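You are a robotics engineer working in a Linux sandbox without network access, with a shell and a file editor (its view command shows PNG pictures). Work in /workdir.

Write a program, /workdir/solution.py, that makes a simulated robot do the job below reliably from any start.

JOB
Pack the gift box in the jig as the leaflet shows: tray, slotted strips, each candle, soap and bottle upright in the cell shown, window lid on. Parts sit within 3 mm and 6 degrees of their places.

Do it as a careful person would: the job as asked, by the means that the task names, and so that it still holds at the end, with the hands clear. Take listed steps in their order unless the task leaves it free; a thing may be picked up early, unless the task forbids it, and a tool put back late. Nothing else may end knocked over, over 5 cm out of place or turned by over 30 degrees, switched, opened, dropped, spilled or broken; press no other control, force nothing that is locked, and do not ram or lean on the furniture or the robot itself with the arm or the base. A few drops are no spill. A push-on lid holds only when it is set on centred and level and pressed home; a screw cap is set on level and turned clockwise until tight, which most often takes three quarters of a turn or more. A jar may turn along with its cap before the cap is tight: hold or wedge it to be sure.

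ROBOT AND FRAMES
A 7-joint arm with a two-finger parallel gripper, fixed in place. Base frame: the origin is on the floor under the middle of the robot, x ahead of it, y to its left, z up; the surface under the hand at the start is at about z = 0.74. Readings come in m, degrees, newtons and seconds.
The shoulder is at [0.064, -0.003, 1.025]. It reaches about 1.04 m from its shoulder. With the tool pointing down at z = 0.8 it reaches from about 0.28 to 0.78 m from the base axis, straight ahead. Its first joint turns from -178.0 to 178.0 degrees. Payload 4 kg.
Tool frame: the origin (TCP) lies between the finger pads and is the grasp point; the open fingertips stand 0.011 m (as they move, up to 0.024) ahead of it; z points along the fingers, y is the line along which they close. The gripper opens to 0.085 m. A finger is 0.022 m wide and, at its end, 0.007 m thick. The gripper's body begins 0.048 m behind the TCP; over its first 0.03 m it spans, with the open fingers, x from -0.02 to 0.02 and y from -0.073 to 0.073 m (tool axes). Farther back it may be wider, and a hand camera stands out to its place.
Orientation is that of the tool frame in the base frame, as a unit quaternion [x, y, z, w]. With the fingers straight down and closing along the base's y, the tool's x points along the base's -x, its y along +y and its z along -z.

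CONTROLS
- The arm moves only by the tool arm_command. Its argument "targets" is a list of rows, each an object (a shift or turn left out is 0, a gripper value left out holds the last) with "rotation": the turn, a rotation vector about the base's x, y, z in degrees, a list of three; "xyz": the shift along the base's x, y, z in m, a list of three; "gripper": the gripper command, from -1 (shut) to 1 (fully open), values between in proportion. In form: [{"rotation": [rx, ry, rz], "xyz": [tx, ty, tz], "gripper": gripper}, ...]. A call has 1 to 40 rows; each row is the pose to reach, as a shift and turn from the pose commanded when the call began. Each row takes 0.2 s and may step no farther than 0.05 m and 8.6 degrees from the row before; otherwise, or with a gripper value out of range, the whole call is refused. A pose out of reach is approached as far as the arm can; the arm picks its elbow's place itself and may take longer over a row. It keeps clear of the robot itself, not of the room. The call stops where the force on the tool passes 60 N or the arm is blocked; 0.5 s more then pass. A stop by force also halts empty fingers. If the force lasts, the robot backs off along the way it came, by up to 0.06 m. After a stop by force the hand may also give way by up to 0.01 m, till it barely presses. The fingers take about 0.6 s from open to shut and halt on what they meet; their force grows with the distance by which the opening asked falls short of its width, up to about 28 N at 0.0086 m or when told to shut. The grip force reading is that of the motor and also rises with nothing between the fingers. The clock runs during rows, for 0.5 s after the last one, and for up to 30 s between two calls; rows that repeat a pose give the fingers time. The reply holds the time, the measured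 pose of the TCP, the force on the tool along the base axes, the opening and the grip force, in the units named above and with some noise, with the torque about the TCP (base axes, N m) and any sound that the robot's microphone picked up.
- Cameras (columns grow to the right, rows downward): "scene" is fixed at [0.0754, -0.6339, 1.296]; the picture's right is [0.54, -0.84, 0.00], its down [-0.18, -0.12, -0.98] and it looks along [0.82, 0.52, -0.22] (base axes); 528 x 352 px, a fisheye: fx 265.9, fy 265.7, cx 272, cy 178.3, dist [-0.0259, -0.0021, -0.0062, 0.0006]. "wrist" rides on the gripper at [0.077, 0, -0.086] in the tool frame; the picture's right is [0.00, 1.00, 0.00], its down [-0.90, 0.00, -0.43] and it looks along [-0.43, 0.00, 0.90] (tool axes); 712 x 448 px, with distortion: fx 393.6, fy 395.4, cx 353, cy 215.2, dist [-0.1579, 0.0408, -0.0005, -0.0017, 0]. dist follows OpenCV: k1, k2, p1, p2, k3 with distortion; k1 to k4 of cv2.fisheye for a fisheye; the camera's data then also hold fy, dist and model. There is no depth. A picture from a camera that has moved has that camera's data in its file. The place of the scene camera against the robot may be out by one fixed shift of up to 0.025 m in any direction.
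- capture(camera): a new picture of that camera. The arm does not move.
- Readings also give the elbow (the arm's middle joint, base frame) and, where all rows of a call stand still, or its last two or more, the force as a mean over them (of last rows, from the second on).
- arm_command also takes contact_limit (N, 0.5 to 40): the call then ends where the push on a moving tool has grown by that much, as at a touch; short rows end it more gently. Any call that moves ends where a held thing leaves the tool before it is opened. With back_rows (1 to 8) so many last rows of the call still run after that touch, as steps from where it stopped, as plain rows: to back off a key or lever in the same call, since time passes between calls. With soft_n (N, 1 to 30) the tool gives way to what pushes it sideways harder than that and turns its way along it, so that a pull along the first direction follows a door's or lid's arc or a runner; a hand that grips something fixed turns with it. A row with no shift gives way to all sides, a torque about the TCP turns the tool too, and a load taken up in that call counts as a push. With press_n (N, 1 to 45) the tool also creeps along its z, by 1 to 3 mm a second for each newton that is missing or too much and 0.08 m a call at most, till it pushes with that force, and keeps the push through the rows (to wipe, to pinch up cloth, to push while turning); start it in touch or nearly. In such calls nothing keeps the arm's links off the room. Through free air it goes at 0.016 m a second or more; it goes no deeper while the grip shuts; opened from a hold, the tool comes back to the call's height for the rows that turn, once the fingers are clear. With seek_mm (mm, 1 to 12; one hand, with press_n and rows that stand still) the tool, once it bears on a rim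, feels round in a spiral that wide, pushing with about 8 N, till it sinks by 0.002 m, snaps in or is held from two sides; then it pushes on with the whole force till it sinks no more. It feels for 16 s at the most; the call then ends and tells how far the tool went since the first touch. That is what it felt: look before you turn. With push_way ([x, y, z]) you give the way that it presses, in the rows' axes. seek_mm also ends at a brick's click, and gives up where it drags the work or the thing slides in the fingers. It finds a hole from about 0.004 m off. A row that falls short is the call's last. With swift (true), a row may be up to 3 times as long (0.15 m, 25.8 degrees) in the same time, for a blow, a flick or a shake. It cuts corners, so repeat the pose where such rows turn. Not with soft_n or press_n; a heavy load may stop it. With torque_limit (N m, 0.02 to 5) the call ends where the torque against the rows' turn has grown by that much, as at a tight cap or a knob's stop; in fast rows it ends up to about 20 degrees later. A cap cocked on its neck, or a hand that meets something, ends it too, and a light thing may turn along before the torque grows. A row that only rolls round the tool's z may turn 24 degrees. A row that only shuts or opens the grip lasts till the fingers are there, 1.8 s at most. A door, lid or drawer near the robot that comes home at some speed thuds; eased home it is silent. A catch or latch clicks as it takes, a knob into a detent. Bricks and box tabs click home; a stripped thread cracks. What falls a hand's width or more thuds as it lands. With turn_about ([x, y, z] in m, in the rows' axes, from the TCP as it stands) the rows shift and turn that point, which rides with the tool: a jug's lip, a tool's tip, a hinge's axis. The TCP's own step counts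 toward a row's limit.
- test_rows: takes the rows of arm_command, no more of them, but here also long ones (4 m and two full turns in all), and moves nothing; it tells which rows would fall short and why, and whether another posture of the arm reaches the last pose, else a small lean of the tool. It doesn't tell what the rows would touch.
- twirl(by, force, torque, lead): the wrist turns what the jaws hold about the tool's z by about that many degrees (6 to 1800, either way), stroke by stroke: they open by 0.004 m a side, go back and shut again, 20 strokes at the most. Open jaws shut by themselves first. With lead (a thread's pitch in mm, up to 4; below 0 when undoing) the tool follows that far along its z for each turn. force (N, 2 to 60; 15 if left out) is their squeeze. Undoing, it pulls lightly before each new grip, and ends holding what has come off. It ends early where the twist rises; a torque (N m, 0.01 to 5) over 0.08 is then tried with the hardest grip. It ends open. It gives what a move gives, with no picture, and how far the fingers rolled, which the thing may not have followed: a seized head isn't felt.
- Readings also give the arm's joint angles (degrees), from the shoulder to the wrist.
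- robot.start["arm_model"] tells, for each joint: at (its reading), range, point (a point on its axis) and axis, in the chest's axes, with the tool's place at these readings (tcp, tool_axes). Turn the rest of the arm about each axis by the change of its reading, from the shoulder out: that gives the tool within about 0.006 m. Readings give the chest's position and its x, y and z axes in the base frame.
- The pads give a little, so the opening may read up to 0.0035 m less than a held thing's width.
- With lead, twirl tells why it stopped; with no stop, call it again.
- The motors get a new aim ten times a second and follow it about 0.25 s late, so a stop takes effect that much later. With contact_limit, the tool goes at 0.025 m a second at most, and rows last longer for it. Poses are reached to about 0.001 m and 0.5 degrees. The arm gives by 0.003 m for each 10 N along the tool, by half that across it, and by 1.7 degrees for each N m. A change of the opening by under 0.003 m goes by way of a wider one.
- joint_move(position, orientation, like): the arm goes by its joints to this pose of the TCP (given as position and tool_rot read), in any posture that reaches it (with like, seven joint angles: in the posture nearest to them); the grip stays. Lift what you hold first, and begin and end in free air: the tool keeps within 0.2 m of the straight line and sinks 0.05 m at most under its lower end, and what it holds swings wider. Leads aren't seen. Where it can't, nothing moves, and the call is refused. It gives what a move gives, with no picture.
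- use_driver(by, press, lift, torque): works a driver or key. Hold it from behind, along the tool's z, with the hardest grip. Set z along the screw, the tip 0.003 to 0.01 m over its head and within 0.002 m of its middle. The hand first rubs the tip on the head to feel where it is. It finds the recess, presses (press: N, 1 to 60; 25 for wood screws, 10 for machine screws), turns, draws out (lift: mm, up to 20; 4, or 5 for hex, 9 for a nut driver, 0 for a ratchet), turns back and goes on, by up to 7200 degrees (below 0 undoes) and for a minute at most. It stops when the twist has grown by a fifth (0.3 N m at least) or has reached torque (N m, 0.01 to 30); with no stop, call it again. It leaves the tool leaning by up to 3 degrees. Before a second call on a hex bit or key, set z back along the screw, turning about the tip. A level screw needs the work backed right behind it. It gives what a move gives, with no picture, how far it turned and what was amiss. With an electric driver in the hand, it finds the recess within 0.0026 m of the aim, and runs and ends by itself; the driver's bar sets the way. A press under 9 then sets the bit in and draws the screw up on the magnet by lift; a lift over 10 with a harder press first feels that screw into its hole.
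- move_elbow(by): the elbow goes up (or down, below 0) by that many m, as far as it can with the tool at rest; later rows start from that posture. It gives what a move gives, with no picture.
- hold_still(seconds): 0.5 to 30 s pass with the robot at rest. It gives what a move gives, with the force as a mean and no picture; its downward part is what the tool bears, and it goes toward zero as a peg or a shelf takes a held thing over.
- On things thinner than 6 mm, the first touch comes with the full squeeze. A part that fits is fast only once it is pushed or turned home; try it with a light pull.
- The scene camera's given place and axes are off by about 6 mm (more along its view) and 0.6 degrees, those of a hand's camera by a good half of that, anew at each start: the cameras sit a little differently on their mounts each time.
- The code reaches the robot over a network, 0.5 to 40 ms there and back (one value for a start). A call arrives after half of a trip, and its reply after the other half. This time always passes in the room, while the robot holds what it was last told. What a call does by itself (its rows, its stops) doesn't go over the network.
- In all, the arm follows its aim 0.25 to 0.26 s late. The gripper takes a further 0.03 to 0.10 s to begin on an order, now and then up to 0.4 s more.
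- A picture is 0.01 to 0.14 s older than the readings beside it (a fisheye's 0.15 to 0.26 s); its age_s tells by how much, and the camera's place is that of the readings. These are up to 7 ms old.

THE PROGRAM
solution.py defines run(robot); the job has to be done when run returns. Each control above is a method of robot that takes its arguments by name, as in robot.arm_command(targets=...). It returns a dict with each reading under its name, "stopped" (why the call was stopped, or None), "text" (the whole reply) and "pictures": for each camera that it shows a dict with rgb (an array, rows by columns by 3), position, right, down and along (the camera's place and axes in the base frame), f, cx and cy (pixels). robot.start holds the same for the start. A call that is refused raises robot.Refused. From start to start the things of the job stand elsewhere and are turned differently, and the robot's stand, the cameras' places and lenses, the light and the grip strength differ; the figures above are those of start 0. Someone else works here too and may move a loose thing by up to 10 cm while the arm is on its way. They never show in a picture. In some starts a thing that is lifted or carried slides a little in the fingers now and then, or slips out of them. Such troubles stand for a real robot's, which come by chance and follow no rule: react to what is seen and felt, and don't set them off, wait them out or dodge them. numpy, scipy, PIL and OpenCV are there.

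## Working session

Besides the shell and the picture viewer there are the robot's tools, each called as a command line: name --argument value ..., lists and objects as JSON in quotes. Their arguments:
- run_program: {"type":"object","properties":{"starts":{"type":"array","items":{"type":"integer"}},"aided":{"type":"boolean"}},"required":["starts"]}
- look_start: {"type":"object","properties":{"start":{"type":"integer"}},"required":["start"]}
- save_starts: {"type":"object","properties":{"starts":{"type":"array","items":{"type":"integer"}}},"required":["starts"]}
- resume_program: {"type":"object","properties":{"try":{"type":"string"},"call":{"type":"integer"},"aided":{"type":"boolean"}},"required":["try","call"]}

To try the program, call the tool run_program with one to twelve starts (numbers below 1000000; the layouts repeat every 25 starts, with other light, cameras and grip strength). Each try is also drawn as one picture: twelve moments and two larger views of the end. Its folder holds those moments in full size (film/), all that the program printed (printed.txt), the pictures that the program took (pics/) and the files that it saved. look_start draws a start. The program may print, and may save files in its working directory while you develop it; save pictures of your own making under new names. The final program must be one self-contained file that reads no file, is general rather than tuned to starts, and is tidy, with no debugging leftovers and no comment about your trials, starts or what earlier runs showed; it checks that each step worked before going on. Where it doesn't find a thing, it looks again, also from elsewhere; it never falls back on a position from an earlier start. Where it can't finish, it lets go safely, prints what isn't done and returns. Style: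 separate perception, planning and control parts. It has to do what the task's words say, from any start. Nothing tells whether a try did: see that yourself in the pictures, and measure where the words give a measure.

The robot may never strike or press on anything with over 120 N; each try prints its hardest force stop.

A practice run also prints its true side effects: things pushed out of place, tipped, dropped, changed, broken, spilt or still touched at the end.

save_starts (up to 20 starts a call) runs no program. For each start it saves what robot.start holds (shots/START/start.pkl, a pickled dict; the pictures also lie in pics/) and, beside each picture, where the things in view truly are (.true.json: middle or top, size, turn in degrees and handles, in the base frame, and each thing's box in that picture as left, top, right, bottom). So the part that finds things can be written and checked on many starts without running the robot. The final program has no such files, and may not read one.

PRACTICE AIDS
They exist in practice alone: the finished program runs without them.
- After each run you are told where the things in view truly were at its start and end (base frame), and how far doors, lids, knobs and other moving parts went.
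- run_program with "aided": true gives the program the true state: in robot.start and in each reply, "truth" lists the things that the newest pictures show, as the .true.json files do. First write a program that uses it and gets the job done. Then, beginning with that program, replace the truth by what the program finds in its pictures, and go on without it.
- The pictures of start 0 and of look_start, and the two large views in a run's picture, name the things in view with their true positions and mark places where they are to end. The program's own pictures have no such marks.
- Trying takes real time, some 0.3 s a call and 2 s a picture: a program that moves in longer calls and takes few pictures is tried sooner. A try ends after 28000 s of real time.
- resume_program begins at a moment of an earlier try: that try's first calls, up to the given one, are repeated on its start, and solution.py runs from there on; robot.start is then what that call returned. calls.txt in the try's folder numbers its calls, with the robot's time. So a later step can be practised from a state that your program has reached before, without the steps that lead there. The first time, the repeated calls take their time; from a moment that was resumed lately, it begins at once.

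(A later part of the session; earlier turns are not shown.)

```bash
cd /workdir && cat src/50_job.py
```

```text
# ======================================================================================
# The job: looking round
# ======================================================================================

BENCH_VIEWS = [(0.04, -0.07), (0.14, 0.12), (0.38, 0.10), (0.36, -0.07)]
SEARCH_SPOTS = list(product((-0.42, -0.2, 0.02, 0.24, 0.46), (-0.13, 0.09)))
ROUND_VIEWS = [{"spin": 80, "pitch": 12}, {"spin": 0, "pitch": -30}, {"spin": -80, "pitch": 12}]


class Explorer:
    """Moves about without touching anything, and keeps what is known about the bench."""

    def __init__(self, robot):
        self.hand = Hand(robot)
        self.bench = self.jig = self.pad = self.plan = self.layout = self.tray = self.tray_home = self.lid = None
        self.strips, self.goods = [], []
        self.held = self.in_hand = None

    def parts(self, but=None):
        return [part for part in [self.tray, self.lid] + self.strips + self.goods if part not in (None, but, self.held)]

    def fixtures(self):
        return furniture(self.bench, self.jig, self.pad, self.plan)

    def obstacles(self, but=None):
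        return self.fixtures() + [solid for part in self.parts(but) if not part.lost for solid in solids(part)]

    def travel(self, goal, opening=None):
        points = hand_skin(max(opening or 0, self.hand.opening))
        if self.held:
            points = np.concatenate([points, place(self.in_hand, part_skin(self.held.kind))])
        self.hand.move(route(self.hand.aim, goal, points, self.obstacles()), opening)

    def view(self, target, distance, **way):
        self.travel(viewpoint(target, distance, self.obstacles(), **way), None if self.held else WIDE_OPEN)
        return self.hand.look()

    def view_bench(self, x, y, distance, **way):
        return self.view(place(self.bench, (x, y, 0)), distance, **way)

    def view_round(self, target, distance):
        """Pictures of a place from up to three sides, beginning with the nearest."""
        pictures = []
        for way in ROUND_VIEWS[::1 if polar(self.hand.aim)[3] > 0 else -1]:
            try:
                pictures.append(self.view(target, distance, **way))
            except OutOfReach:
                continue
        return pictures

    def locate_jig(self):
        """Find the jig, and calibrate the camera on it from afar and from close by."""
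        for azimuth in (30, 0, 60, 15, 45):
            self.hand.swing_to(from_polar((azimuth, 0.58, 1.15, 0, -25, 0)))
            pictures = [self.hand.look()]
            self.bench = find_jig(pictures)
            if self.bench is None:
                continue
            pictures += self.view_round(self.bench[:3, 3], 0.36)
            pictures += self.view_round(place(self.bench, (-0.07, -0.045, 0)), 0.20)
            fit = calibrate_on_jig(self.bench, pictures)
            if fit.support > 0.5:
                self.bench = self.jig = fit.pose
                return
        raise Trouble("the jig was not found")

    def read_leaflet(self):
        for x, distance, spin in ((0.11, 0.29, -80), (0.06, 0.30, -50), (0.16, 0.27, -100), (0.1, 0.36, 0)):
            pictures = [self.view(place(self.bench, (x, 0.23, 0.025)), distance, spin=spin, pitch=-15, lean=30)]
            self.plan = find_plan(pictures, self.bench)
            self.layout = None if self.plan is None else read_plan(pictures, self.plan)
            if self.layout:
                return
        raise Trouble("the leaflet could not be read")

    def locate_rack_and_lid(self):
        for shift in (0.0, 0.05, -0.05):
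            pictures = [self.view_bench(-0.33, y + shift, distance) for y, distance in ((0.17, 0.45), (-0.06, 0.33))]
            rack, lid = find_rack(pictures, self.bench), find_lid(pictures, place(self.bench, (-0.33, 0.15, 0)), 0.25)
            if rack and lid:
                self.strips, self.lid = [Part(kind, pose) for kind, pose in zip(RACK, rack)], Part("lid", lid.pose)
                self.pad = level(rack[2], TABLE_HEIGHT + PAD_THICKNESS)
                return
        raise Trouble("the strips or the lid were not found")

    def locate_tray_and_goods(self):
        pictures = []
        for shift in (0.0, 0.06, -0.06):
            pictures += [self.view_bench(x + shift, y - shift / 2, 0.44) for x, y in BENCH_VIEWS]
            tray = find_tray(pictures, place(self.bench, (0.3, 0.1, 0)), 0.3)
            self.goods = find_goods(pictures, place(self.bench, (0.18, -0.02, 0)), 0.45)
            if tray and len(self.goods) >= len(self.layout):
                break
        if not tray:
            raise Trouble("the tray was not found")
        self.tray, self.tray_home = Part("tray", tray.pose), tray.pose

    def spot(self, part):
        """Look for a part from where the hand is. Returns whether it is still about where it was."""
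        fresh, part.fresh = part.fresh, False
        before, pose = part.pose, None if fresh and tilt(part.pose) > 10 else refit(part, [self.hand.look()])
        if pose is None:
            part.lost = not fresh
            return fresh
        part.pose = nearest_likeness(Part(part.kind, pose), before)
        shift, swing = apart(part.pose, before)
        return shift < 12 * MM and swing < 15

    def seek(self, part):
        """Look for a lost part, first about where it was and then all over the bench, and confirm it from close by."""
        known = [other for other in self.parts(part) if not other.lost] + [Part("jig", self.jig)]
        last = np.array([*part.middle[:2], TABLE_HEIGHT + 0.03])
        spots = sorted((place(self.bench, (x, y, 0.015)) for x, y in SEARCH_SPOTS), key=lambda spot: norm(spot - last))
        for centre in [last] + spots:
            for distance in (0.39, 0.28):
                pictures = self.view_round(centre, distance)
                pose = find_part(part, pictures, centre, known, self.fixtures()) if len(pictures) > 1 else None
                if pose is None:
                    break
                centre = Part(part.kind, pose).middle
            else:
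                part.pose, part.lost, part.fresh = pose, False, True
                return
        raise Trouble(f"the {part.name} was not found")

    def measure_jig(self):
        """The jig is loose. Find it again, and return the picture of it."""
        picture = self.view(self.jig[:3, 3], 0.28, spin=polar(self.hand.aim)[3])
        pose = refit_jig(self.jig, [picture])
        if pose is None:
            pose = find_jig(self.view_round(self.jig[:3, 3], 0.45))
            if pose is None:
                raise Trouble("the jig was not seen")
            self.jig = pose
            picture = self.view(self.jig[:3, 3], 0.28)
            pose = refit_jig(self.jig, [picture])
        self.jig = self.jig if pose is None else pose
        return picture

    def in_jig(self, pose):
        return norm(local(self.jig, pose[:3, 3])[:2]) < 4.5 * MM and pose[2, 3] < self.jig[2, 3] + 6 * MM and tilt(pose) < 2

    def measure_tray(self):
        """Measure the jig and the tray in it, and return the picture of them."""
        picture = self.measure_jig()
        pose = refit(Part("tray", self.jig), [picture])
        if pose is None or not self.in_jig(pose):
            self.tray.lost, self.tray.seat = True, None
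            raise Trouble("the tray does not sit in the jig")
        self.move_tray(level(pose, self.jig[2, 3]))
        return picture

    def track_tray(self, picture):
        """Correct the tray's pose from a picture taken close above it. Returns whether it was seen."""
        covers = [good for good in self.goods if good.seat is not None and good is not self.held]
        if self.held in self.goods:
            covers.append(Part(self.held.kind, picture.tool @ self.in_hand))
        pose = refit_rim(self.tray.pose, [picture], [strip for strip in self.strips if strip.seat is not None], covers)
        if pose is not None:
            self.move_tray(pose)
        return pose is not None

    def move_tray(self, pose):
        self.tray.pose = pose
        for part in self.parts():
            if part.seat is not None:
                part.pose = pose @ part.seat


# ======================================================================================
# The job: taking things and putting them down
# ======================================================================================

DIP, DIP_GAP = 10 * MM, {"long": 1.0 * MM, "short": 1.8 * MM}
CIRCLE = np.array([turn(Z * angle) @ X for angle in range(0, 360, 45)])


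class Handler(Explorer):
    """Takes parts, carries them and fits them in."""

    def __init__(self, robot):
        super().__init__(robot)
        self.grip = None

    def holding(self):
        return self.hand.squeezing and 0.55 * self.grip.width < self.hand.opening < self.grip.approach - 3 * MM

    def carrying(self, pose):
        """The pose of the tool that brings the held part to a pose."""
        return pose @ inverse(self.in_hand)

    def places_for(self, part):
        if part is self.tray:
            return [self.tray_home]
        return free_places(part.kind, resting_places(part.kind, self.pad, self.tray.pose), self.obstacles(but=part))

    def fetch(self, part, goal, aside=False):
        """Take a part so that it can go to its goal; if need be, or if asked, put it `aside` first."""
        for _ in range(6):
            if part.lost:
                self.seek(part)
            obstacles = self.obstacles(but=part)
            choice = Choice() if aside else choose_grip(part, goal, obstacles, self.hand.aim)
            detour = choice.grip is None
            if detour:
                choice = choose_detour(part, goal, self.places_for(part), obstacles, self.hand.aim)
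            if choice.grip is None:
                part.lost = True
                raise Trouble(f"there is no way to grasp the {part.name}")
            part.pose = choice.pose
            self.travel(hovering(part.pose @ choice.grip.lift @ choice.grip.tool), choice.grip.approach)
            if self.spot(part):
                self.take(part, choice.grip)
                if detour:
                    self.put_down([choice.goal])
                if aside or not detour:
                    return
        raise Trouble(f"the {part.name} could not be taken")

    def take(self, part, grip):
        """From above a part, close the fingers on it."""
        hand, tool = self.hand, part.pose @ grip.lift @ grip.tool
        hand.go(backed(tool, RUN_IN), grip.approach)
        if hand.feel(backed(tool, -grip.deeper), 4.0) > grip.deeper + 5 * MM:
            part.lost = part.seat is None
            raise Trouble(f"the fingers met something on their way to the {part.name}")
        if hand.touched:
            hand.go(backed(hand.pose, fingertip(grip.width) - fingertip(grip.approach) + 0.3 * MM))
        else:
            hand.settle(backed(tool, -grip.deeper), 2.0 * MM)
        slip = local(tool, hand.pose[:3, 3]) * (1, 0, 1)
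        hand.grip(0.0)
        self.held, self.in_hand, self.grip = part, shifted(inverse(grip.tool), -slip), grip
        if not self.holding():
            raise Trouble(f"the fingers missed the {part.name}")

    def bring(self, goals, dip=0.0):
        """Bring the held part over the easiest of some goals. Returns the likeness of that goal which it is to take."""
        options = [easiest(Part(self.held.kind, goal), inverse(self.in_hand), self.grip.release, self.obstacles(), self.hand.aim,
                           strict=False, dip=dip) for goal in goals]
        _, goal = min(options, key=lambda option: option[0], default=(np.inf, None))
        if goal is None:
            raise Trouble(f"the hand cannot bring the {self.held.name} to its place")
        self.travel(self.carrying(raised(goal, HOVER)))
        return goal

    def carry(self, goal):
        """Bring the held part over its goal and see how it sits in the fingers. Returns that goal and the picture."""
        kind, hand = self.held.kind, self.hand
        goal, picture = self.bring([goal], DIP_ANGLE.get(kind, 0.0)), hand.look()
        self.in_hand = inverse(hand.pose) @ refit_held(Part(kind, hand.pose @ self.in_hand), picture)
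        return goal, picture

    def carry_to_tray(self, seat):
        """Bring the held part over a seat in the tray, which may have moved. Returns its goal."""
        goal, picture = self.carry(self.tray.pose @ seat)
        place_in_tray = inverse(self.tray.pose) @ goal
        if not self.track_tray(picture):
            self.measure_tray()
            goal, picture = self.carry(self.tray.pose @ seat)
            place_in_tray = inverse(self.tray.pose) @ goal
            self.track_tray(picture)
        return self.tray.pose @ place_in_tray

    def release(self):
        self.hand.grip(self.grip.release)
        self.held.pose, self.held = self.hand.pose @ self.in_hand, None
        self.hand.go(raised(self.hand.aim, HOVER))

    def put_down(self, places):
        """Put the held part down for a while. A strip is pressed onto its support, so that it rests squarely."""
        hand, part = self.hand, self.held
        part.seat, goal = None, self.bring(places)
        hand.go(self.carrying(raised(goal, 0.035)))
        if part.kind in STRIP_LENGTH:
            hand.feel(self.carrying(raised(goal, -0.012)), 10.0, soft_n=1.0)
            tool = self.carrying(goal)
            hand.settle(raised(tool, hand.pose[2, 3] - tool[2, 3] + 0.5 * MM), 1.2 * MM)
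        else:
            hand.feel(self.carrying(raised(goal, -0.015)), 3.0, step=7 * MM)
        self.release()
        if part.kind in STRIP_LENGTH:
            part.pose, part.fresh = raised(part.pose, goal[2, 3] - part.pose[2, 3]), tilt(goal) > 45
        part.lost = part in (self.tray, self.lid)

    def set_down(self, goal):
        """From just above it, stand the held part exactly at its goal."""
        hand, tool = self.hand, self.carrying(goal)
        if hand.feel(raised(tool, 4 * MM), 3.0, step=10 * MM) > 12 * MM:
            raise Trouble(f"the {self.held.name} met something on its way down")
        if hand.touched:
            tool = raised(tool, hand.pose[2, 3] - tool[2, 3])
        for _ in range(3):
            hand.settle(raised(tool, 3.5 * MM), 1.2 * MM)
            hand.feel(raised(tool, -6 * MM), 2.0, step=5 * MM)
            if norm(hand.pose[:2, 3] - tool[:2, 3]) < 1.2 * MM:
                break

    def nudge(self, part, goal):
        """Shift a part by a few millimetres."""
        choice = choose_grip(part, goal, self.obstacles(but=part), self.hand.aim)
        if choice.grip is None:
            return
        goal, part.pose = goal @ inverse(nearest_likeness(part, goal)) @ choice.pose, choice.pose
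        self.travel(hovering(part.pose @ choice.grip.tool), choice.grip.approach)
        self.take(part, choice.grip)
        self.set_down(goal)
        self.release()

    def lower_onto(self, goal, entry, force):
        """Lower the held tray or lid into a close fit that begins `entry` above its goal, and press it home.

        Where a side catches, the torque tells which one, and the part is slid off that edge.
        """
        hand, tool = self.hand, self.carrying(goal)
        half, sense = (LID_HALF, 1) if self.held is self.lid else (TRAY_HALF, -1)
        hand.go(raised(tool, entry + 5 * MM))
        hand.settle(raised(tool, entry + 5 * MM), 0.8 * MM)
        if hand.feel(raised(tool, entry - 8 * MM), 2.0, step=6 * MM) > 16 * MM:
            raise Trouble(f"something lies under the {self.held.name}")
        for _ in range(7):
            if hand.pose[2, 3] > tool[2, 3] + entry - 6 * MM:
                hand.press([hand.aim] * 4, -Z, 3.5)
            if hand.pose[2, 3] < tool[2, 3] + entry - 6 * MM:
                hand.feel(raised(hand.aim, tool[2, 3] - 8 * MM - hand.aim[2, 3]), force, step=6 * MM, soft_n=1.0)
                if hand.pose[2, 3] < tool[2, 3] + 4 * MM:
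                    return
                break
            share = local(goal, hand.bearing_point(goal[2, 3] + entry))[:2] / half
            step = goal[:3, :2] @ (sense * np.sign(share) * (np.abs(share) > 0.75 * np.abs(share).max())) * 0.6 * MM
            if norm((hand.pose[:3, 3] + 3 * step - tool[:3, 3])[:2]) > 6 * MM:
                break
            hand.press([shifted(hand.aim, k * step) for k in (1, 2, 3, 3)], -Z, 2.0)
        raise Trouble(f"the {self.held.name} does not go in")

    def slot_in(self, goal):
        """Dip one end of the held strip, keep it against the wall, lower the other end and push both home."""
        hand, kind, along, across = self.hand, self.held.kind, goal[:3, 0], goal[:3, 1]
        end, angle = X * STRIP_LENGTH[kind] / 2, DIP_ANGLE[kind]
        for gap in DIP_GAP[kind] + np.array([0, 0.8, 1.6, 3.5]) * MM:
            on_rim = shifted(goal, Z * (TRAY_HEIGHT - TRAY_FLOOR) - along * gap)
            tipped = swung(on_rim, place(on_rim, end), across * angle)
            above, dipped = (self.carrying(tipped @ frame(Z * height)) for height in (4 * MM, -DIP))
            hand.go(above)
            hand.settle(above)
            if hand.feel(dipped, 3.0, step=7 * MM) < 3 * MM:
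                break
        else:
            raise Trouble("the strip's first end missed its place")
        wiggle = (0, 0, 1.5, 3, 1.5, 0, -1.5, -3, -1.5, 0) if kind == "long" else (0, 0, 0)
        hand.press([shifted(hand.aim, across * side * MM) for side in wiggle], along, 1.6)
        if (hand.pose[:3, 3] - dipped[:3, 3]) @ along > 12 * MM:
            raise Trouble("the strip did not meet the wall")
        against, rim = hand.aim, place(hand.aim @ self.in_hand, end + Z * DIP)
        for yaw in (0.0, 0.55, -0.55):
            aimed = swung(against, rim, Z * yaw)
            hand.press([swung(aimed, rim, -across * angle * share) for share in np.linspace(0.1, 1, 7)], along, 1.6)
            if abs(hand.moment @ across) < 0.35:
                break
            hand.go(against)
        else:
            hand.go(shifted(against, -along * 4 * MM))
            raise Trouble("the strip's second end missed its place")
        hand.go(shifted(hand.aim, -along * 1.6 * MM))
        self.push_home(self.carrying(goal)[2, 3])

    def push_home(self, height):
        """Push the held strip down, giving way sideways; where it catches on a slot's mouth, rub it round."""
        hand = self.hand
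        for radius in (1.3 * MM, 2.2 * MM, 3 * MM, None):
            hand.feel(raised(hand.aim, height - hand.aim[2, 3] - 6 * MM), 10.0, soft_n=1.0)
            if not self.holding():
                raise Trouble("the strip slipped")
            if hand.pose[2, 3] < height + 5 * MM:
                return
            if radius:
                caught = hand.pose
                for part in np.split(CIRCLE * radius, 4):
                    hand.press([frame((*(caught[:3, 3] + offset)[:2], hand.aim[2, 3]), caught[:3, :3]) for offset in part], -Z, 3.0)
                    if hand.pose[2, 3] < caught[2, 3] - 3 * MM:
                        break
        raise Trouble("the strip did not go down")

    def back_off(self):
        """After a mishap, get the hand back into free air."""
        hand, part = self.hand, self.held
        hand.relax()
        if part and not self.holding():
            now = hand.pose @ self.in_hand
            part.pose = blend(now, part.pose, min(0.5, 0.12 / max(apart(now, part.pose)[0], MM)))
            part.lost, part.seat, self.held = True, None, None
            if hand.opening > 1.5 * MM:
                hand.grip(self.grip.approach)
        if hand.pose[2, 3] < CRUISE_HEIGHT + 0.04:
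            hand.feel(backed(hand.aim, 0.04), 15.0, step=10 * MM, soft_n=1.0)
            hand.aim = hand.pose

    def let_go(self):
        """Before giving up, set down whatever the hand holds, if need be right where it is."""
        self.back_off()
        if not self.held:
            return
        try:
            self.put_down(self.places_for(self.held))
        except Trouble:
            if self.held:
                self.hand.feel(raised(self.hand.aim, TABLE_HEIGHT - self.hand.aim[2, 3]), 3.0, step=10 * MM)
                self.release()


# ======================================================================================
# The job: the steps of the leaflet
# ======================================================================================

STRIP_SEATS = ([("long", frame((0, y * CELL, TRAY_FLOOR))) for y in (0.5, -0.5)]
               + [("short", flat((x * CELL, 0, TRAY_FLOOR), 90)) for x in (-1, 0, 1)])
CELL_SEATS = {cell: frame(cell_centre(*cell) + Z * TRAY_FLOOR) for cell in product(range(3), range(4))}
LID_SEAT = frame(Z * TRAY_STEP)
SETBACKS = 8


def misplacement(pose, goal, half=(0.0, 0.0)):
    """How far the worst corner of a part lies beside its place."""
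    corners = np.array(list(product((-half[0], half[0]), (-half[1], half[1]), [0.0])))
    return norm((place(pose, corners) - place(goal, corners))[:, :2]).max()


def occupant(parts, seat):
    return next((part for part in parts if part and part.seat is not None and np.allclose(part.seat, seat)), None)


class Packer(Handler):
    """Each step checks its result, and is taken up again whenever that result does not hold."""

    def __init__(self, robot):
        super().__init__(robot)
        self.centred = self.checked = False

    def pending(self):
        """The name and the action of each step that is still to do, in their order."""
        steps = [("finding the jig", self.jig is not None, self.locate_jig),
                 ("reading the leaflet", self.layout, self.read_leaflet),
                 ("finding the strips and the lid", self.lid, self.locate_rack_and_lid),
                 ("finding the tray and the goods", self.tray, self.locate_tray_and_goods),
                 ("putting the tray into the jig", occupant([self.tray], frame()), self.pack_tray)]
        steps += [(f"setting in strip {index + 1}", occupant(self.strips, seat), partial(self.pack_strip, kind, seat))
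                  for index, (kind, seat) in enumerate(STRIP_SEATS)]
        steps += [("centring the tray", self.centred, self.centre_tray)]
        steps += [(f"filling row {cell[0] + 1}, column {cell[1] + 1}", occupant(self.goods, seat), partial(self.pack_good, cell))
                  for cell, seat in CELL_SEATS.items()]
        steps += [("checking the goods", self.checked, self.check_goods),
                  ("putting the lid on", occupant([self.lid], LID_SEAT), self.pack_lid)]
        return [(name, action) for name, done, action in steps if not done]

    def recover(self):
        """After a mishap: empty the hand, find what has gone astray, and clear the jig."""
        self.back_off()
        self.checked = False
        if self.held:
            self.put_down(self.places_for(self.held))
        if self.tray is None:
            return
        for part in self.parts():
            if part.lost and part in self.goods and sum(good.kind == part.kind for good in self.goods) > 4:
                self.goods.remove(part)
            elif part.lost:
                self.seek(part)
        if self.tray.seat is None:
            self.centred = False
            self.tray.seat = frame() if self.in_jig(self.tray.pose) else None
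        for part, seat in ((self.lid, LID_SEAT), (self.tray, frame())):
            if part.seat is None and clearance(place(part.pose, part_skin(part.kind)), [room_above(self.jig)], 1.0) < 0:
                self.fetch(part, self.jig @ seat, aside=True)
        if self.tray.seat is not None:
            self.measure_tray()

    def pack_tray(self):
        self.measure_jig()
        self.fetch(self.tray, self.jig)
        self.lower_onto(self.carry(self.jig)[0], BLOCK_HEIGHT, 5.0)
        self.release()
        self.measure_tray()
        self.tray.seat = frame()

    def pack_strip(self, kind, seat):
        strip = next(strip for strip in reversed(self.strips) if strip.kind == kind and strip.seat is None)
        self.fetch(strip, self.tray.pose @ seat)
        self.slot_in(self.carry_to_tray(seat))
        strip.seat = seat
        self.release()

    def centre_tray(self):
        """The tray has some play between the jig's blocks."""
        for nudges_left in (2, 1, 0):
            self.measure_tray()
            if not nudges_left or misplacement(self.tray.pose, self.jig, TRAY_HALF - CELL / 2) < 1.5 * MM:
                break
            self.nudge(self.tray, self.jig)
        self.centred = True

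    def choose_good(self, kind, goal):
        """A good that is lost or lies on the tray goes first, and otherwise the handiest."""
        def cost(good):
            if good.lost or outside(*local(self.tray.pose, good.middle)[:2], JIG_HALF) < 0:
                return -1
            return choose_grip(good, goal, self.obstacles(but=good), self.hand.aim).cost

        if not any(good.kind == kind and good.seat is None for good in self.goods):
            self.goods.append(Part(kind, self.bench @ frame(X * 0.3), lost=True))
        return min((good for good in self.goods if good.kind == kind and good.seat is None), key=cost)

    def pack_good(self, cell):
        seat = CELL_SEATS[cell]
        good = self.choose_good(self.layout[cell], self.tray.pose @ seat)
        self.fetch(good, self.tray.pose @ seat)
        goal = self.carry_to_tray(seat)
        if self.hand.feel(self.carrying(raised(goal, TRAY_HEIGHT + 6 * MM)), 3.0, step=10 * MM) > 5 * MM:
            raise Trouble(f"something lies in the {good.name}'s way")
        self.set_down(goal)
        good.seat = seat
        self.release()
        self.centre_good(good, self.hand.look())

    def centre_good(self, good, picture):
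        """Measure a packed good against its cell, and shift it until it stands in the middle."""
        for nudges_left in (3, 2, 1, 0):
            self.track_tray(picture)
            goal = self.tray.pose @ good.seat
            pose = refit_in_cell(Part(good.kind, goal), [picture])
            if pose is None:
                good.lost, good.seat = True, None
                raise Trouble(f"the {good.name} does not stand in its cell")
            good.pose = pose
            if not nudges_left or misplacement(pose, goal) < 1.7 * MM:
                return
            self.nudge(good, goal)
            picture = self.hand.look()

    def check_goods(self):
        picture = self.measure_tray()
        doubtful = []
        for seat in CELL_SEATS.values():
            good, goal = occupant(self.goods, seat), self.tray.pose @ seat
            pose = refit_in_cell(Part(good.kind, goal), [picture])
            if pose is None or misplacement(pose, goal) > 2.3 * MM:
                doubtful.append(good)
        for good in doubtful:
            self.centre_good(good, self.view(good.top, 0.18))
        self.checked = True

    def pack_lid(self):
        self.fetch(self.lid, self.tray.pose @ LID_SEAT)
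        goal, _ = self.carry(self.tray.pose @ LID_SEAT)
        self.lower_onto(goal, TRAY_HEIGHT - TRAY_STEP, 11.0)
        self.release()
        pose = refit_seated_lid(goal, [self.view(self.lid.top, 0.28, spin=polar(self.hand.aim)[3])])
        if pose is None or misplacement(pose, goal) > 4 * MM:
            self.lid.lost = True
            raise Trouble("the lid does not sit on the tray")
        self.lid.seat = LID_SEAT


def run(robot):
    packer, setbacks, upset = Packer(robot), Counter(), False
    while pending := packer.pending():
        name, action = pending[0]
        try:
            packer.recover() if upset else action()
            upset = False
        except Trouble as trouble:
            setbacks[name], upset = setbacks[name] + 1, True
            print(f"Setback while {name}: {trouble}.")
            if setbacks[name] > SETBACKS:
                with suppress(Trouble):
                    packer.let_go()
                print(f"Stopped. Not done: {'; '.join(name for name, _ in pending)}.")
                return
    print("The gift box is packed.")
```

```bash
cd /workdir && cat src/30_planning.py src/40_control.py
```

```text
# ======================================================================================
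# Planning: what the arm reaches, and the room that the hand and the things take up
# ======================================================================================

SHOULDER = np.array([0.06, 0.0, 1.025])
UPPER_ARM, FOREARM, WRIST_TO_TCP = 0.4208, 0.3143, 0.3095
LENS, SIGHT = np.array([0.0768, 0.0, -0.0857]), unit(np.array([-0.25, 0.0, 0.99]))
WIDE_OPEN, FINGER_HALF = 0.085, 11 * MM
HOVER, CRUISE_HEIGHT = 0.075, TABLE_HEIGHT + 0.085

# A box, or the cylinder within it, given by two corners in the frame `pose`.
Solid = namedtuple("Solid", "pose corners round", defaults=[False])


def hand_axes(heading, pitch=0.0):
    """Fingers down and camera toward `heading`; a pitch below 0 leans the fingertips that way too."""
    return turn(Z * heading) @ turn(Y * pitch) @ turn(X * 180)


def raised(pose, height):
    return shifted(pose, Z * height)


def posture(tool):
    """The joint angles for a pose of the tool with the elbow up, and the distance from shoulder to wrist."""
    wrist = place(tool, -WRIST_TO_TCP * Z) - SHOULDER
    span = norm(wrist)
    elbow = np.arccos(np.clip((span ** 2 - UPPER_ARM ** 2 - FOREARM ** 2) / (2 * UPPER_ARM * FOREARM), -1, 1))
    lift = angle_between(wrist, Z) - bearing((UPPER_ARM + FOREARM * np.cos(elbow), FOREARM * np.sin(elbow)))
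    hand = (turn(Z * bearing(wrist)) @ turn(Y * (lift + np.degrees(elbow)))).T @ tool[:3, :3]
    wrist_joints = -bearing(hand[:, 2]), angle_between(hand[:, 2], Z), bearing(hand[2])
    return np.array([bearing(wrist), lift, 0.0, np.degrees(elbow), *wrist_joints]), span


def reachable(tool, strict=True):
    """Plans are strict, so that there is room left for corrections."""
    joints, span = posture(tool)
    spare = 1.0 if strict else 0.0
    return (0.27 + 0.02 * spare < span < 0.728 - 0.012 * spare and abs(joints[4]) < 110 - 20 * spare
            and 12 + 8 * spare < joints[5] < 114 - 5 * spare and abs(joints[6]) < 170 - 12 * spare)


def walls(inner, outer, height):
    ends = [np.array([(inner[0], -outer[1], 0), (outer[0], outer[1], height)]),
            np.array([(-outer[0], inner[1], 0), (outer[0], outer[1], height)])]
    return ends + [corners * (-1, -1, 1) for corners in ends]


BODY = {
    "tray": walls(RIM_INNER, TRAY_HALF, TRAY_HEIGHT) + [box(TRAY_HALF, 0, TRAY_FLOOR)],
    "lid": [box(LID_HALF, 0, LID_HEIGHT), box(BOW_HALF, LID_HEIGHT, LID_HEIGHT + BOW_HEIGHT)],
    "bottle": [box([GOOD_RADIUS] * 2, 0, CAP_FOOT - 4 * MM), box([CAP_RADIUS] * 2, 0, HEIGHT["bottle"])],
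    **{kind: [box([GOOD_RADIUS] * 2, 0, HEIGHT[kind])] for kind in ("candle", "soap")},
    **{kind: [box((length / 2, STRIP_THICKNESS / 2), 0, STRIP_HEIGHT)] for kind, length in STRIP_LENGTH.items()},
}


def solids(part):
    return [Solid(part.pose, corners, part.kind in GOOD_HEIGHT) for corners in BODY[part.kind]]


def furniture(bench, jig, pad, plan):
    """The bench with the wall at its left end, the jig, the pad and the leaflet, as far as they are known."""
    shapes = [(frame(), box((2, 2), 0, TABLE_HEIGHT)), (bench, np.array([(-1.5, -1, -1), (-0.58, 1, 1)])),
              (jig, box(JIG_HALF, -JIG_THICKNESS, 0)), (pad, np.column_stack([PAD_CORNERS, (-PAD_THICKNESS, 0)])),
              (plan, np.array([(*-PLAN_CENTRE, -0.1), (*(LEAFLET_SIZE - PLAN_CENTRE), 0.005)]))]
    return [Solid(pose, corners) for pose, corners in shapes if pose is not None]


def room_above(jig):
    return Solid(jig, box(JIG_HALF + 0.01, -JIG_THICKNESS, 0.2))


def distances(solid, points):
    half = np.abs(solid.corners[1] - solid.corners[0]) / 2
    own = np.abs(local(solid.pose, points) - solid.corners.mean(axis=0))
    over = np.stack([norm(own[..., :2]), own[..., 2]], axis=-1) - half[1:] if solid.round else own - half
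    return norm(np.maximum(over, 0)) + np.minimum(over.max(axis=-1), 0)


def skin(corners, spacing):
    """Points all over the faces of a box."""
    ticks = [np.linspace(a, b, int(abs(b - a) / spacing) + 2) for a, b in corners.T]
    points = np.array(list(product(*ticks)))
    return points[np.any((points == corners[0]) | (points == corners[1]), axis=1)]


@lru_cache
def part_skin(kind):
    points = np.concatenate([skin(corners, 0.015) for corners in BODY[kind]])
    if kind in GOOD_HEIGHT:
        points[:, :2] *= GOOD_RADIUS / np.maximum(norm(points[:, :2]), GOOD_RADIUS)[:, None]
    return points


@lru_cache
def hand_skin(opening):
    sections = [piece[:4] + share * (piece[4:] - piece[:4]) for piece in finger_pieces(opening) for share in np.linspace(0, 1, 6)]
    finger = np.unique(np.concatenate([skin(section[[0, 3]], 0.012) for section in sections]), axis=0)
    body = [skin(np.array(corners), 0.025) for corners in (
        [(-0.020, -0.045, -0.078), (0.020, 0.045, -0.048)],
        [(-0.072, -0.045, -0.125), (0.107, 0.045, -0.072)],
        [(-0.048, -0.048, -0.350), (0.082, 0.048, -0.125)])]
    return np.concatenate([finger, finger * (1, -1, 1)] + body)


def clearance(points, obstacles, enough):
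    """The least distance from points to obstacles, or `enough` if it is more."""
    low, high = points.min(axis=0), points.max(axis=0)
    least = enough
    for solid in obstacles:
        if distances(solid, (low + high) / 2) < norm(high - low) / 2 + least:
            least = min(least, distances(solid, points).min())
    return least


# ======================================================================================
# Planning: paths and viewpoints
# ======================================================================================

ROW_SHIFT, ROW_TURN = 0.045, 7.8


def eased(rows):
    """Shares of the way for a move that takes so many rows at full speed, with a soft start and end."""
    count = int(rows) + 1
    while True:
        speeds = np.minimum(1, np.minimum(np.arange(count) + 1, count - np.arange(count)) / 2.5)
        if speeds.sum() >= rows:
            return np.cumsum(speeds) / speeds.sum()
        count += 1


def straight(start, goal):
    shift, swing = apart(start, goal)
    return [blend(start, goal, share) for share in eased(max(shift / ROW_SHIFT, swing / ROW_TURN))]


def polar(tool):
    """Bearing and distance from the arm's first axis, height, heading against the bearing, pitch and roll."""
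    offset = tool[:3, 3] - SHOULDER
    heading, pitch, roll = Rotation.from_matrix(tool[:3, :3] @ turn(X * 180)).as_euler("ZYX", degrees=True)
    return np.array([bearing(offset), norm(offset[:2]), tool[2, 3], wrap(heading - bearing(offset)), pitch, roll])


def from_polar(values):
    azimuth, radius, height, spin, pitch, roll = values
    position = SHOULDER * (1, 1, 0) + turn(Z * azimuth) @ (radius, 0, height)
    return frame(position, hand_axes(azimuth + spin, pitch) @ turn(X * roll))


def arc(start, goal):
    """A path round the arm's first axis, on which the wrist never winds past its stop."""
    first, change = polar(start), polar(goal) - polar(start)
    probes = [from_polar(first + share * change) for share in np.linspace(0, 1, 9)]
    rows = 8 * np.max([np.divide(apart(a, b), (ROW_SHIFT, ROW_TURN)) for a, b in zip(probes, probes[1:])])
    return [from_polar(first + share * change) for share in eased(rows)]


def route(start, goal, points, obstacles):
    """A path up, over and down for a hand whose surface, with its load, is `points`."""
    def aloft(tool, height):
        return raised(tool, max(0.0, height - place(tool, points)[:, 2].min()))

    def drawn_in(tool, radius):
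        values = polar(tool)
        return from_polar([values[0], min(values[1], radius), *values[2:]])

    ways = product((9, 0.62, 0.55, 0.48), (0, 0.02, 0.05, 0.12, -0.025, -0.05))
    for radius, extra in sorted(ways, key=lambda way: max(way[1], -10 * way[1]) - min(way[0], 0.7)):
        first, last = aloft(start, CRUISE_HEIGHT + extra), aloft(goal, CRUISE_HEIGHT + extra)
        stops = [first, drawn_in(first, radius), drawn_in(last, radius), last]
        over = [pose for a, b in zip(stops, stops[1:]) if not np.allclose(a, b, atol=1e-4) for pose in arc(a, b)]
        room = min(0.008, *(0.8 * clearance(place(end, points), obstacles, 1.0) for end in (first, last)))
        if room > 0.003 and all(reachable(pose, strict=False) for pose in over + ([first] if first[2, 3] > start[2, 3] else [])) and \
                all(clearance(place(pose, points), obstacles, room) >= room for pose in over):
            up, down = (straight(a, b) if abs(a[2, 3] - b[2, 3]) > 0.1 * MM else [] for a, b in ((start, first), (last, goal)))
            return up + over + down
    raise OutOfReach("there is no free path")


def viewpoint(target, distance, obstacles, spin=0.0, pitch=-20.0, lean=0.0):
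    """A pose from which the camera sees `target`; `lean` tips its gaze away from the robot."""
    azimuth, points = bearing(target - SHOULDER), hand_skin(WIDE_OPEN)
    for share, extra in product((1, 0.6, 0), sorted(range(-40, 41, 5), key=abs)):
        axes = turn(Z * azimuth) @ turn(Y * -(lean + extra)) @ hand_axes(share * spin, pitch)
        tool = frame(target - axes @ (LENS + SIGHT * distance), axes)
        if reachable(tool) and clearance(place(tool, points), obstacles, 0.02) >= 0.02:
            return tool
    raise OutOfReach("there is no place to look from")


# ======================================================================================
# Planning: grasps
# ======================================================================================

# The tool's pose in the part's frame, the width between the pads when they hold it, the openings
# for taking it and for letting it go, and how much this grip is disliked. The fingers go
# `deeper` if there is room, and as they close they may `lift` the part into another pose.
Grip = namedtuple("Grip", "tool width approach release cost deeper lift", defaults=[0.0, np.eye(4)])
# A grip with its cost where it is used, the likeness of the part that it refers to, and where it is to go.
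Choice = namedtuple("Choice", "cost grip pose goal", defaults=[np.inf, None, None, None])
DIP_ANGLE = {"long": 6.0, "short": 10.0}
OVERHANG = 68 * MM  # of a wall or strip beyond the fingers, so that its end is in the picture
RUN_IN, LEDGE_OVERHANG = 28 * MM, 14 * MM


def pinch(point, heading, pitch, depth, width):
    """The tool aimed at a point on top of a part, with the lowest corner of its fingers `depth` below it."""
    axes, angle = hand_axes(heading, pitch), np.radians(pitch)
    ahead = (depth - FINGER_HALF * abs(np.sin(angle))) / np.cos(angle)
    return frame(point + axes[:, 2] * (ahead - fingertip(width)), axes)


def backed(tool, distance):
    """The tool drawn back from a grip, as steeply as the plane of its pads allows."""
    return shifted(tool, distance * unit(Z - tool[:3, 1] * tool[2, 1]))


def hovering(tool):
    return raised(backed(tool, RUN_IN), HOVER - RUN_IN)


def grips(kind):
    """The grips with which a part can be put into its place."""
    top = Z * HEIGHT[kind]
    if kind == "tray":
        middle, width = (RIM_OUTER + RIM_INNER) / 2, RIM_OUTER - RIM_INNER
        spots = [((RIM_OUTER[0] - OVERHANG, side * middle[1], 0), 0, width[1], 0.0) for side in (-1, 1)]
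        spots += [((side * middle[0], RIM_OUTER[1] - OVERHANG, 0), 90, width[0], 1.5) for side in (-1, 1)]
        spots += [((CELL / 2, side * middle[1], 0), 0, width[1], 2.5) for side in (-1, 1)]
        return [Grip(pinch(top + spot, heading, pitch, 18 * MM, w), w, 0.022, 0.016, cost + abs(pitch) / 15)
                for spot, heading, w, cost in spots for pitch in range(-30, 31, 10)]
    if kind in STRIP_LENGTH:
        spot = top + X * (STRIP_LENGTH[kind] / 2 - OVERHANG)
        return [Grip(pinch(spot, 0, pitch, depth * MM, STRIP_THICKNESS), STRIP_THICKNESS, opening * MM, 0.014, cost + abs(pitch) / 10)
                for depth, opening, cost in ((21, 18, 0), (17, 14, 1), (14, 13, 2.5)) for pitch in range(-30, 21, 5)]
    if kind == "lid":
        return [bow_grip(0, pitch, 0.045) for pitch in range(-30, 31, 10)]
    width = 2 * (CAP_RADIUS if kind == "bottle" else GOOD_RADIUS)
    depth = min(15 * MM, HEIGHT[kind] + TRAY_FLOOR - TRAY_HEIGHT - 2 * MM)
    return [Grip(pinch(top, 0, pitch, depth, width), width, width + 0.018, width + 0.008, abs(pitch + 3) / 15)
            for pitch in (0, -10, 10, -20, 20, -30, 30, -45, 45)]


def bow_grip(skew, pitch, opening):
    width = 2 * BOW_HALF[1]
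    tool = pinch(Z * (LID_HEIGHT + BOW_HEIGHT), skew, pitch, BOW_HEIGHT - 2 * MM, width)
    return Grip(tool, width, opening, opening, abs(skew) / 10 + abs(pitch) / 15)


def edge_grip(x, pitch, lift):
    """A pinch of a strip's top edge, which the lower finger may first raise by an angle like the page of a book."""
    angle = np.radians(lift)
    opening = max(0.016, 0.012 + 2 * STRIP_HEIGHT * abs(np.sin(angle)))
    return Grip(pinch(np.array([x, 0, STRIP_HEIGHT]), 0, pitch, 12 * MM, STRIP_THICKNESS), STRIP_THICKNESS, opening, 0.014,
                abs(x) / 0.05 + abs(pitch) / 10 + (lift / 15) ** 2,
                lift=frame(axes=turn(X * lift)) @ frame(Z * STRIP_HEIGHT * (np.cos(angle) - 1)))


def width_grip(x, heading, pitch, margin):
    """A grip across a strip that lies flat."""
    face = frame((x, STRIP_THICKNESS / 2, STRIP_HEIGHT / 2), np.column_stack([X, -Z, Y]))
    return Grip(face @ pinch(0 * Z, heading, pitch, 1.0 * MM, STRIP_HEIGHT), STRIP_HEIGHT, STRIP_HEIGHT + margin, STRIP_HEIGHT + 0.01,
                abs(x) / 0.05 + abs(pitch) / 5 + 0.012 / margin, deeper=7 * MM)


def side_grip(kind, height, slant, margin):
    """A grip across a good at some height, with the fingers slanted against its axis; 0 is from its top."""
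    width = 2 * (CAP_RADIUS if kind == "bottle" and height > CAP_FOOT else GOOD_RADIUS)
    tool = frame(Z * height, turn(Y * slant)) @ pinch(0 * Z, 0, 0, 9 * MM, width)
    return Grip(tool, width, width + margin, width + 0.012, abs(height - 0.026) / 0.02 + 0.018 / margin)


def makeshift_grips(kind):
    """Further grips, which are only good for moving a part to where it can be taken properly."""
    if kind == "lid":
        return [bow_grip(skew, pitch, 0.045 + abs(skew) * 0.8 * MM) for skew in range(-50, 51, 10) for pitch in range(-55, 1, 5)]
    if kind in STRIP_LENGTH:
        spots = (0, -CELL, CELL)
        return ([edge_grip(*way) for way in product(spots, (0, -20, 20), (0, -18, 18, -25, 25, -35, 35))]
                + [width_grip(*way) for way in product(spots, (0, 180), (0, -15, 15), (0.014, 0.007))])
    if kind in GOOD_HEIGHT:
        heights = (0.012, 0.024, 0.052) if kind == "bottle" else (0.012, 0.026, 0.042)
        return [side_grip(kind, *way) for way in product(heights, (-150, -125, -95, -70, -50, -25, 25, 50, 70, 95, 125, 150), (0.018, 0.008))]
    return []


def resting_places(kind, pad, tray):
    """Poses in which a part may be put down for a while: on the pad, and for a flat strip on the tray's end walls."""
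    if kind in STRIP_LENGTH:
        ledge = frame((RIM_OUTER[0] + LEDGE_OVERHANG - STRIP_HEIGHT, 0, TRAY_HEIGHT + STRIP_THICKNESS / 2), np.column_stack([Y, Z, X]))
        return ([pad @ frame(Y * (index * STRIP_PITCH + side * 9 * MM)) for index in range(-2, 3) for side in (-1, 1)]
                + [tray @ flat((0, 0, 0), yaw) @ ledge for yaw in (0, 180)])
    if kind == "lid":
        return [pad @ flat(Y * y, yaw) for y in (-0.02, 0.03, 0.08) for yaw in range(0, 180, 15)]
    spots = [(0.09, -1.5 * STRIP_PITCH, 0), (0.02, -0.5 * STRIP_PITCH, 0)]
    lying = frame((-HEIGHT[kind] / 2, 0, GOOD_RADIUS), turn(Y * 90))
    return [pad @ frame(spot) for spot in spots] + [pad @ flat(spots[1], yaw) @ lying for yaw in range(0, 360, 60)]


def likenesses(part):
    """The poses in which a part looks the same as it does now."""
    return [part.pose @ flat((0, 0, 0), yaw) for yaw in range(0, 360, 15 if part.kind in GOOD_HEIGHT else 180)]


def nearest_likeness(part, pose):
    return min(likenesses(part), key=lambda likeness: apart(likeness, pose)[1])


def easiest(part, tool_in_part, opening, obstacles, near, strict=True, dip=0.0):
    """Of a part's likenesses, the one for which the hand is best placed: (cost, pose), or (inf, None).

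    The arm must also be able to tip the part's front end down by `dip`.
    """
    points, options = hand_skin(opening), []
    for pose in likenesses(part):
        tool = pose @ tool_in_part
        if tool[2, 2] > -0.25:
            continue
        tipped = raised(swung(tool, tool[:3, 3], pose[:3, 1] * dip), 0.055)
        if all(reachable(stage, strict) for stage in (tool, hovering(tool), tipped)):
            spin, slant = polar(tool)[3], 180 - tilt(tool)
            options.append((abs(spin - polar(near)[3]) / 200 * min(1 + (slant / 35) ** 4, 5) + (spin / 150) ** 4 + (slant / 50) ** 4, pose))
    best = np.inf, None
    for cost, pose in sorted(options, key=lambda option: option[0]):
        if cost < best[0]:
            tool = pose @ tool_in_part
            room = min(clearance(place(backed(tool, share * RUN_IN), points), obstacles, 6 * MM) for share in (0, 0.5, 1))
            if room > 0.3 * MM and cost + (6 - room / MM) ** 2 / 8 < best[0]:
                best = cost + (6 - room / MM) ** 2 / 8, pose
    return best


def takings(part, choices, obstacles, near):
    """Those of some grips that suit a part where it is, the best first."""
    options = [(easiest(part, grip.lift @ grip.tool, grip.approach, obstacles, near), grip) for grip in choices]
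    return sorted((Choice(cost + grip.cost, grip, pose) for (cost, pose), grip in options if pose is not None), key=lambda choice: choice.cost)


def best_move(kind, options, goals, obstacles, dip=0.0):
    """The best of some takings for bringing a part to one of some goals, each given with its own cost."""
    best = Choice()
    for extra, goal in sorted(goals, key=lambda item: item[0]):
        for option in options:
            if extra + option.cost < best.cost:
                grip = option.grip
                leaving, _ = easiest(Part(kind, goal), grip.tool, grip.release, obstacles, option.pose @ grip.tool, dip=dip)
                if extra + option.cost + leaving < best.cost:
                    best = Choice(extra + option.cost + leaving, grip, option.pose, goal)
    return best


def choose_grip(part, goal, obstacles, near):
    """The proper grip that best suits a part both where it is and at its goal."""
    return best_move(part.kind, takings(part, grips(part.kind), obstacles, near), [(0, goal)], obstacles, DIP_ANGLE.get(part.kind, 0.0))


def choose_detour(part, goal, places, obstacles, near):
    """A move to one of some places from which a part can go on to its goal, at once or after one more move."""
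    def move(start, stops):
        return best_move(part.kind, takings(start, grips(part.kind) + makeshift_grips(part.kind), obstacles, near), stops, obstacles)

    stops = [(choose_grip(Part(part.kind, pose), goal, obstacles, near).cost + tilt(pose) / 15, pose) for pose in places]
    choice = move(part, stops)
    if choice.grip is None:
        choice = move(part, [(move(Part(part.kind, pose), stops).cost, pose) for cost, pose in stops if cost == np.inf])
    return choice


def free_places(kind, places, obstacles):
    return [pose for pose in places if clearance(place(raised(pose, 6 * MM), part_skin(kind)), obstacles, 1.0) > 4 * MM]


# ======================================================================================
# Control
# ======================================================================================

class Hand:
    """Moves the arm and the gripper, and keeps the latest readings."""

    def __init__(self, robot):
        self.robot, self.camera = robot, Camera()
        self._read(robot.start)
        self.aim, self.squeezing, self.touched = self.pose, False, False
        self.tool_in_camera = inverse(frame(LENS, self.pose[:3, :3].T @ camera_pose(robot.start["pictures"]["wrist"])[:3, :3]))

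    def _read(self, reply):
        self.pose = frame(reply["position"], Rotation.from_quat(reply["tool_rot"]).as_matrix())
        self.opening, self.force, self.moment = reply["gripper_width"], np.array(reply["wrist_force"]), np.array(reply["moment"])
        self.joints, self.stopped = np.array(reply["joint angles"]), reply["stopped"]

    def _call(self, control, **arguments):
        try:
            reply = getattr(self.robot, control)(**arguments)
        except self.robot.Refused as refusal:
            raise Trouble(f"the robot refused: {refusal}") from refusal
        if "position" in reply:
            self._read(reply)
        return reply

    def look(self):
        data = self._call("capture", camera="wrist")["pictures"]["wrist"]
        self.pose = camera_pose(data) @ self.tool_in_camera
        return Picture(data, self.camera, self.pose, self.opening)

    def follow(self, path, opening=None, **options):
        """Pass through poses, one row each. Returns whether the robot got to the end."""
        self.squeezing = self.squeezing if opening is None else opening == 0
        while path:
            rows = []
            for pose in path[:40]:
                swing = turn_vector(pose[:3, :3] @ self.aim[:3, :3].T)
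                if norm(swing) > 165:
                    break
                rows.append({"xyz": (pose[:3, 3] - self.aim[:3, 3]).tolist(), "rotation": swing.tolist()})
                if opening is not None:
                    rows[-1]["gripper"] = float(np.clip(2 * opening / WIDE_OPEN - 1, -1, 1))
            self._call("arm_command", targets=rows, **options)
            self.aim, path = self.pose if self.stopped else path[len(rows) - 1], path[len(rows):]
            if self.stopped or apart(self.pose, self.aim)[0] > 8 * MM:
                return False
        return True

    def move(self, path, opening=None):
        if not self.follow(path, opening):
            raise Trouble(f"a move ended early ({self.stopped})")

    def go(self, goal, opening=None):
        self.move(straight(self.aim, goal), opening)

    def settle(self, goal, within=0.9 * MM):
        """The arm wanders a little while it moves; take that out by small steps."""
        for _ in range(4):
            shift, swing = apart(self.pose, goal)
            if shift < within and swing < 0.5:
                break
            self.aim = self.pose
            self.go(blend(self.pose, goal, 0.8))
        self.aim = self.pose

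    def feel(self, goal, force, step=5 * MM, **options):
        """Move slowly toward a pose until something pushes back. Returns how much of the way was left."""
        shift, swing = apart(self.aim, goal)
        way, count = unit(goal[:3, 3] - self.aim[:3, 3]), int(np.ceil(max(shift / step, swing / 1.5, 1)))
        self.touched = not self.follow([blend(self.aim, goal, (k + 1) / count) for k in range(count)], contact_limit=force, **options)
        left = (goal[:3, 3] - self.pose[:3, 3]) @ way
        if left > 3 * MM:
            self.relax()
        return left

    def relax(self):
        """Stop straining toward an aim that was not reached."""
        if apart(self.pose, self.aim)[0] > 2 * MM:
            self.follow(straight(self.aim, self.pose))
        self.aim = self.pose

    def press(self, path, way, force):
        """Follow a path while pushing another way with a steady force."""
        self.follow(path, press_n=force, push_way=list(map(float, way)))
        self.aim = self.pose

    def bearing_point(self, height):
        """Where, at a given height, the thing that the hand presses down is borne."""
        lever = np.cross(self.force, self.moment) / max(self.force @ self.force, 1.0)
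        return self.pose[:3, 3] + lever + self.force * (height - self.pose[2, 3] - lever[2]) / max(self.force[2], 1.0)

    def grip(self, opening):
        self.follow([self.aim], opening)

    def swing_to(self, tool):
        """Go to a pose by the joints, with the elbow up."""
        self._call("joint_move", position=tool[:3, 3].tolist(), like=posture(tool)[0].tolist(),
                   orientation=Rotation.from_matrix(tool[:3, :3]).as_quat().tolist())
        self.aim = self.pose
```

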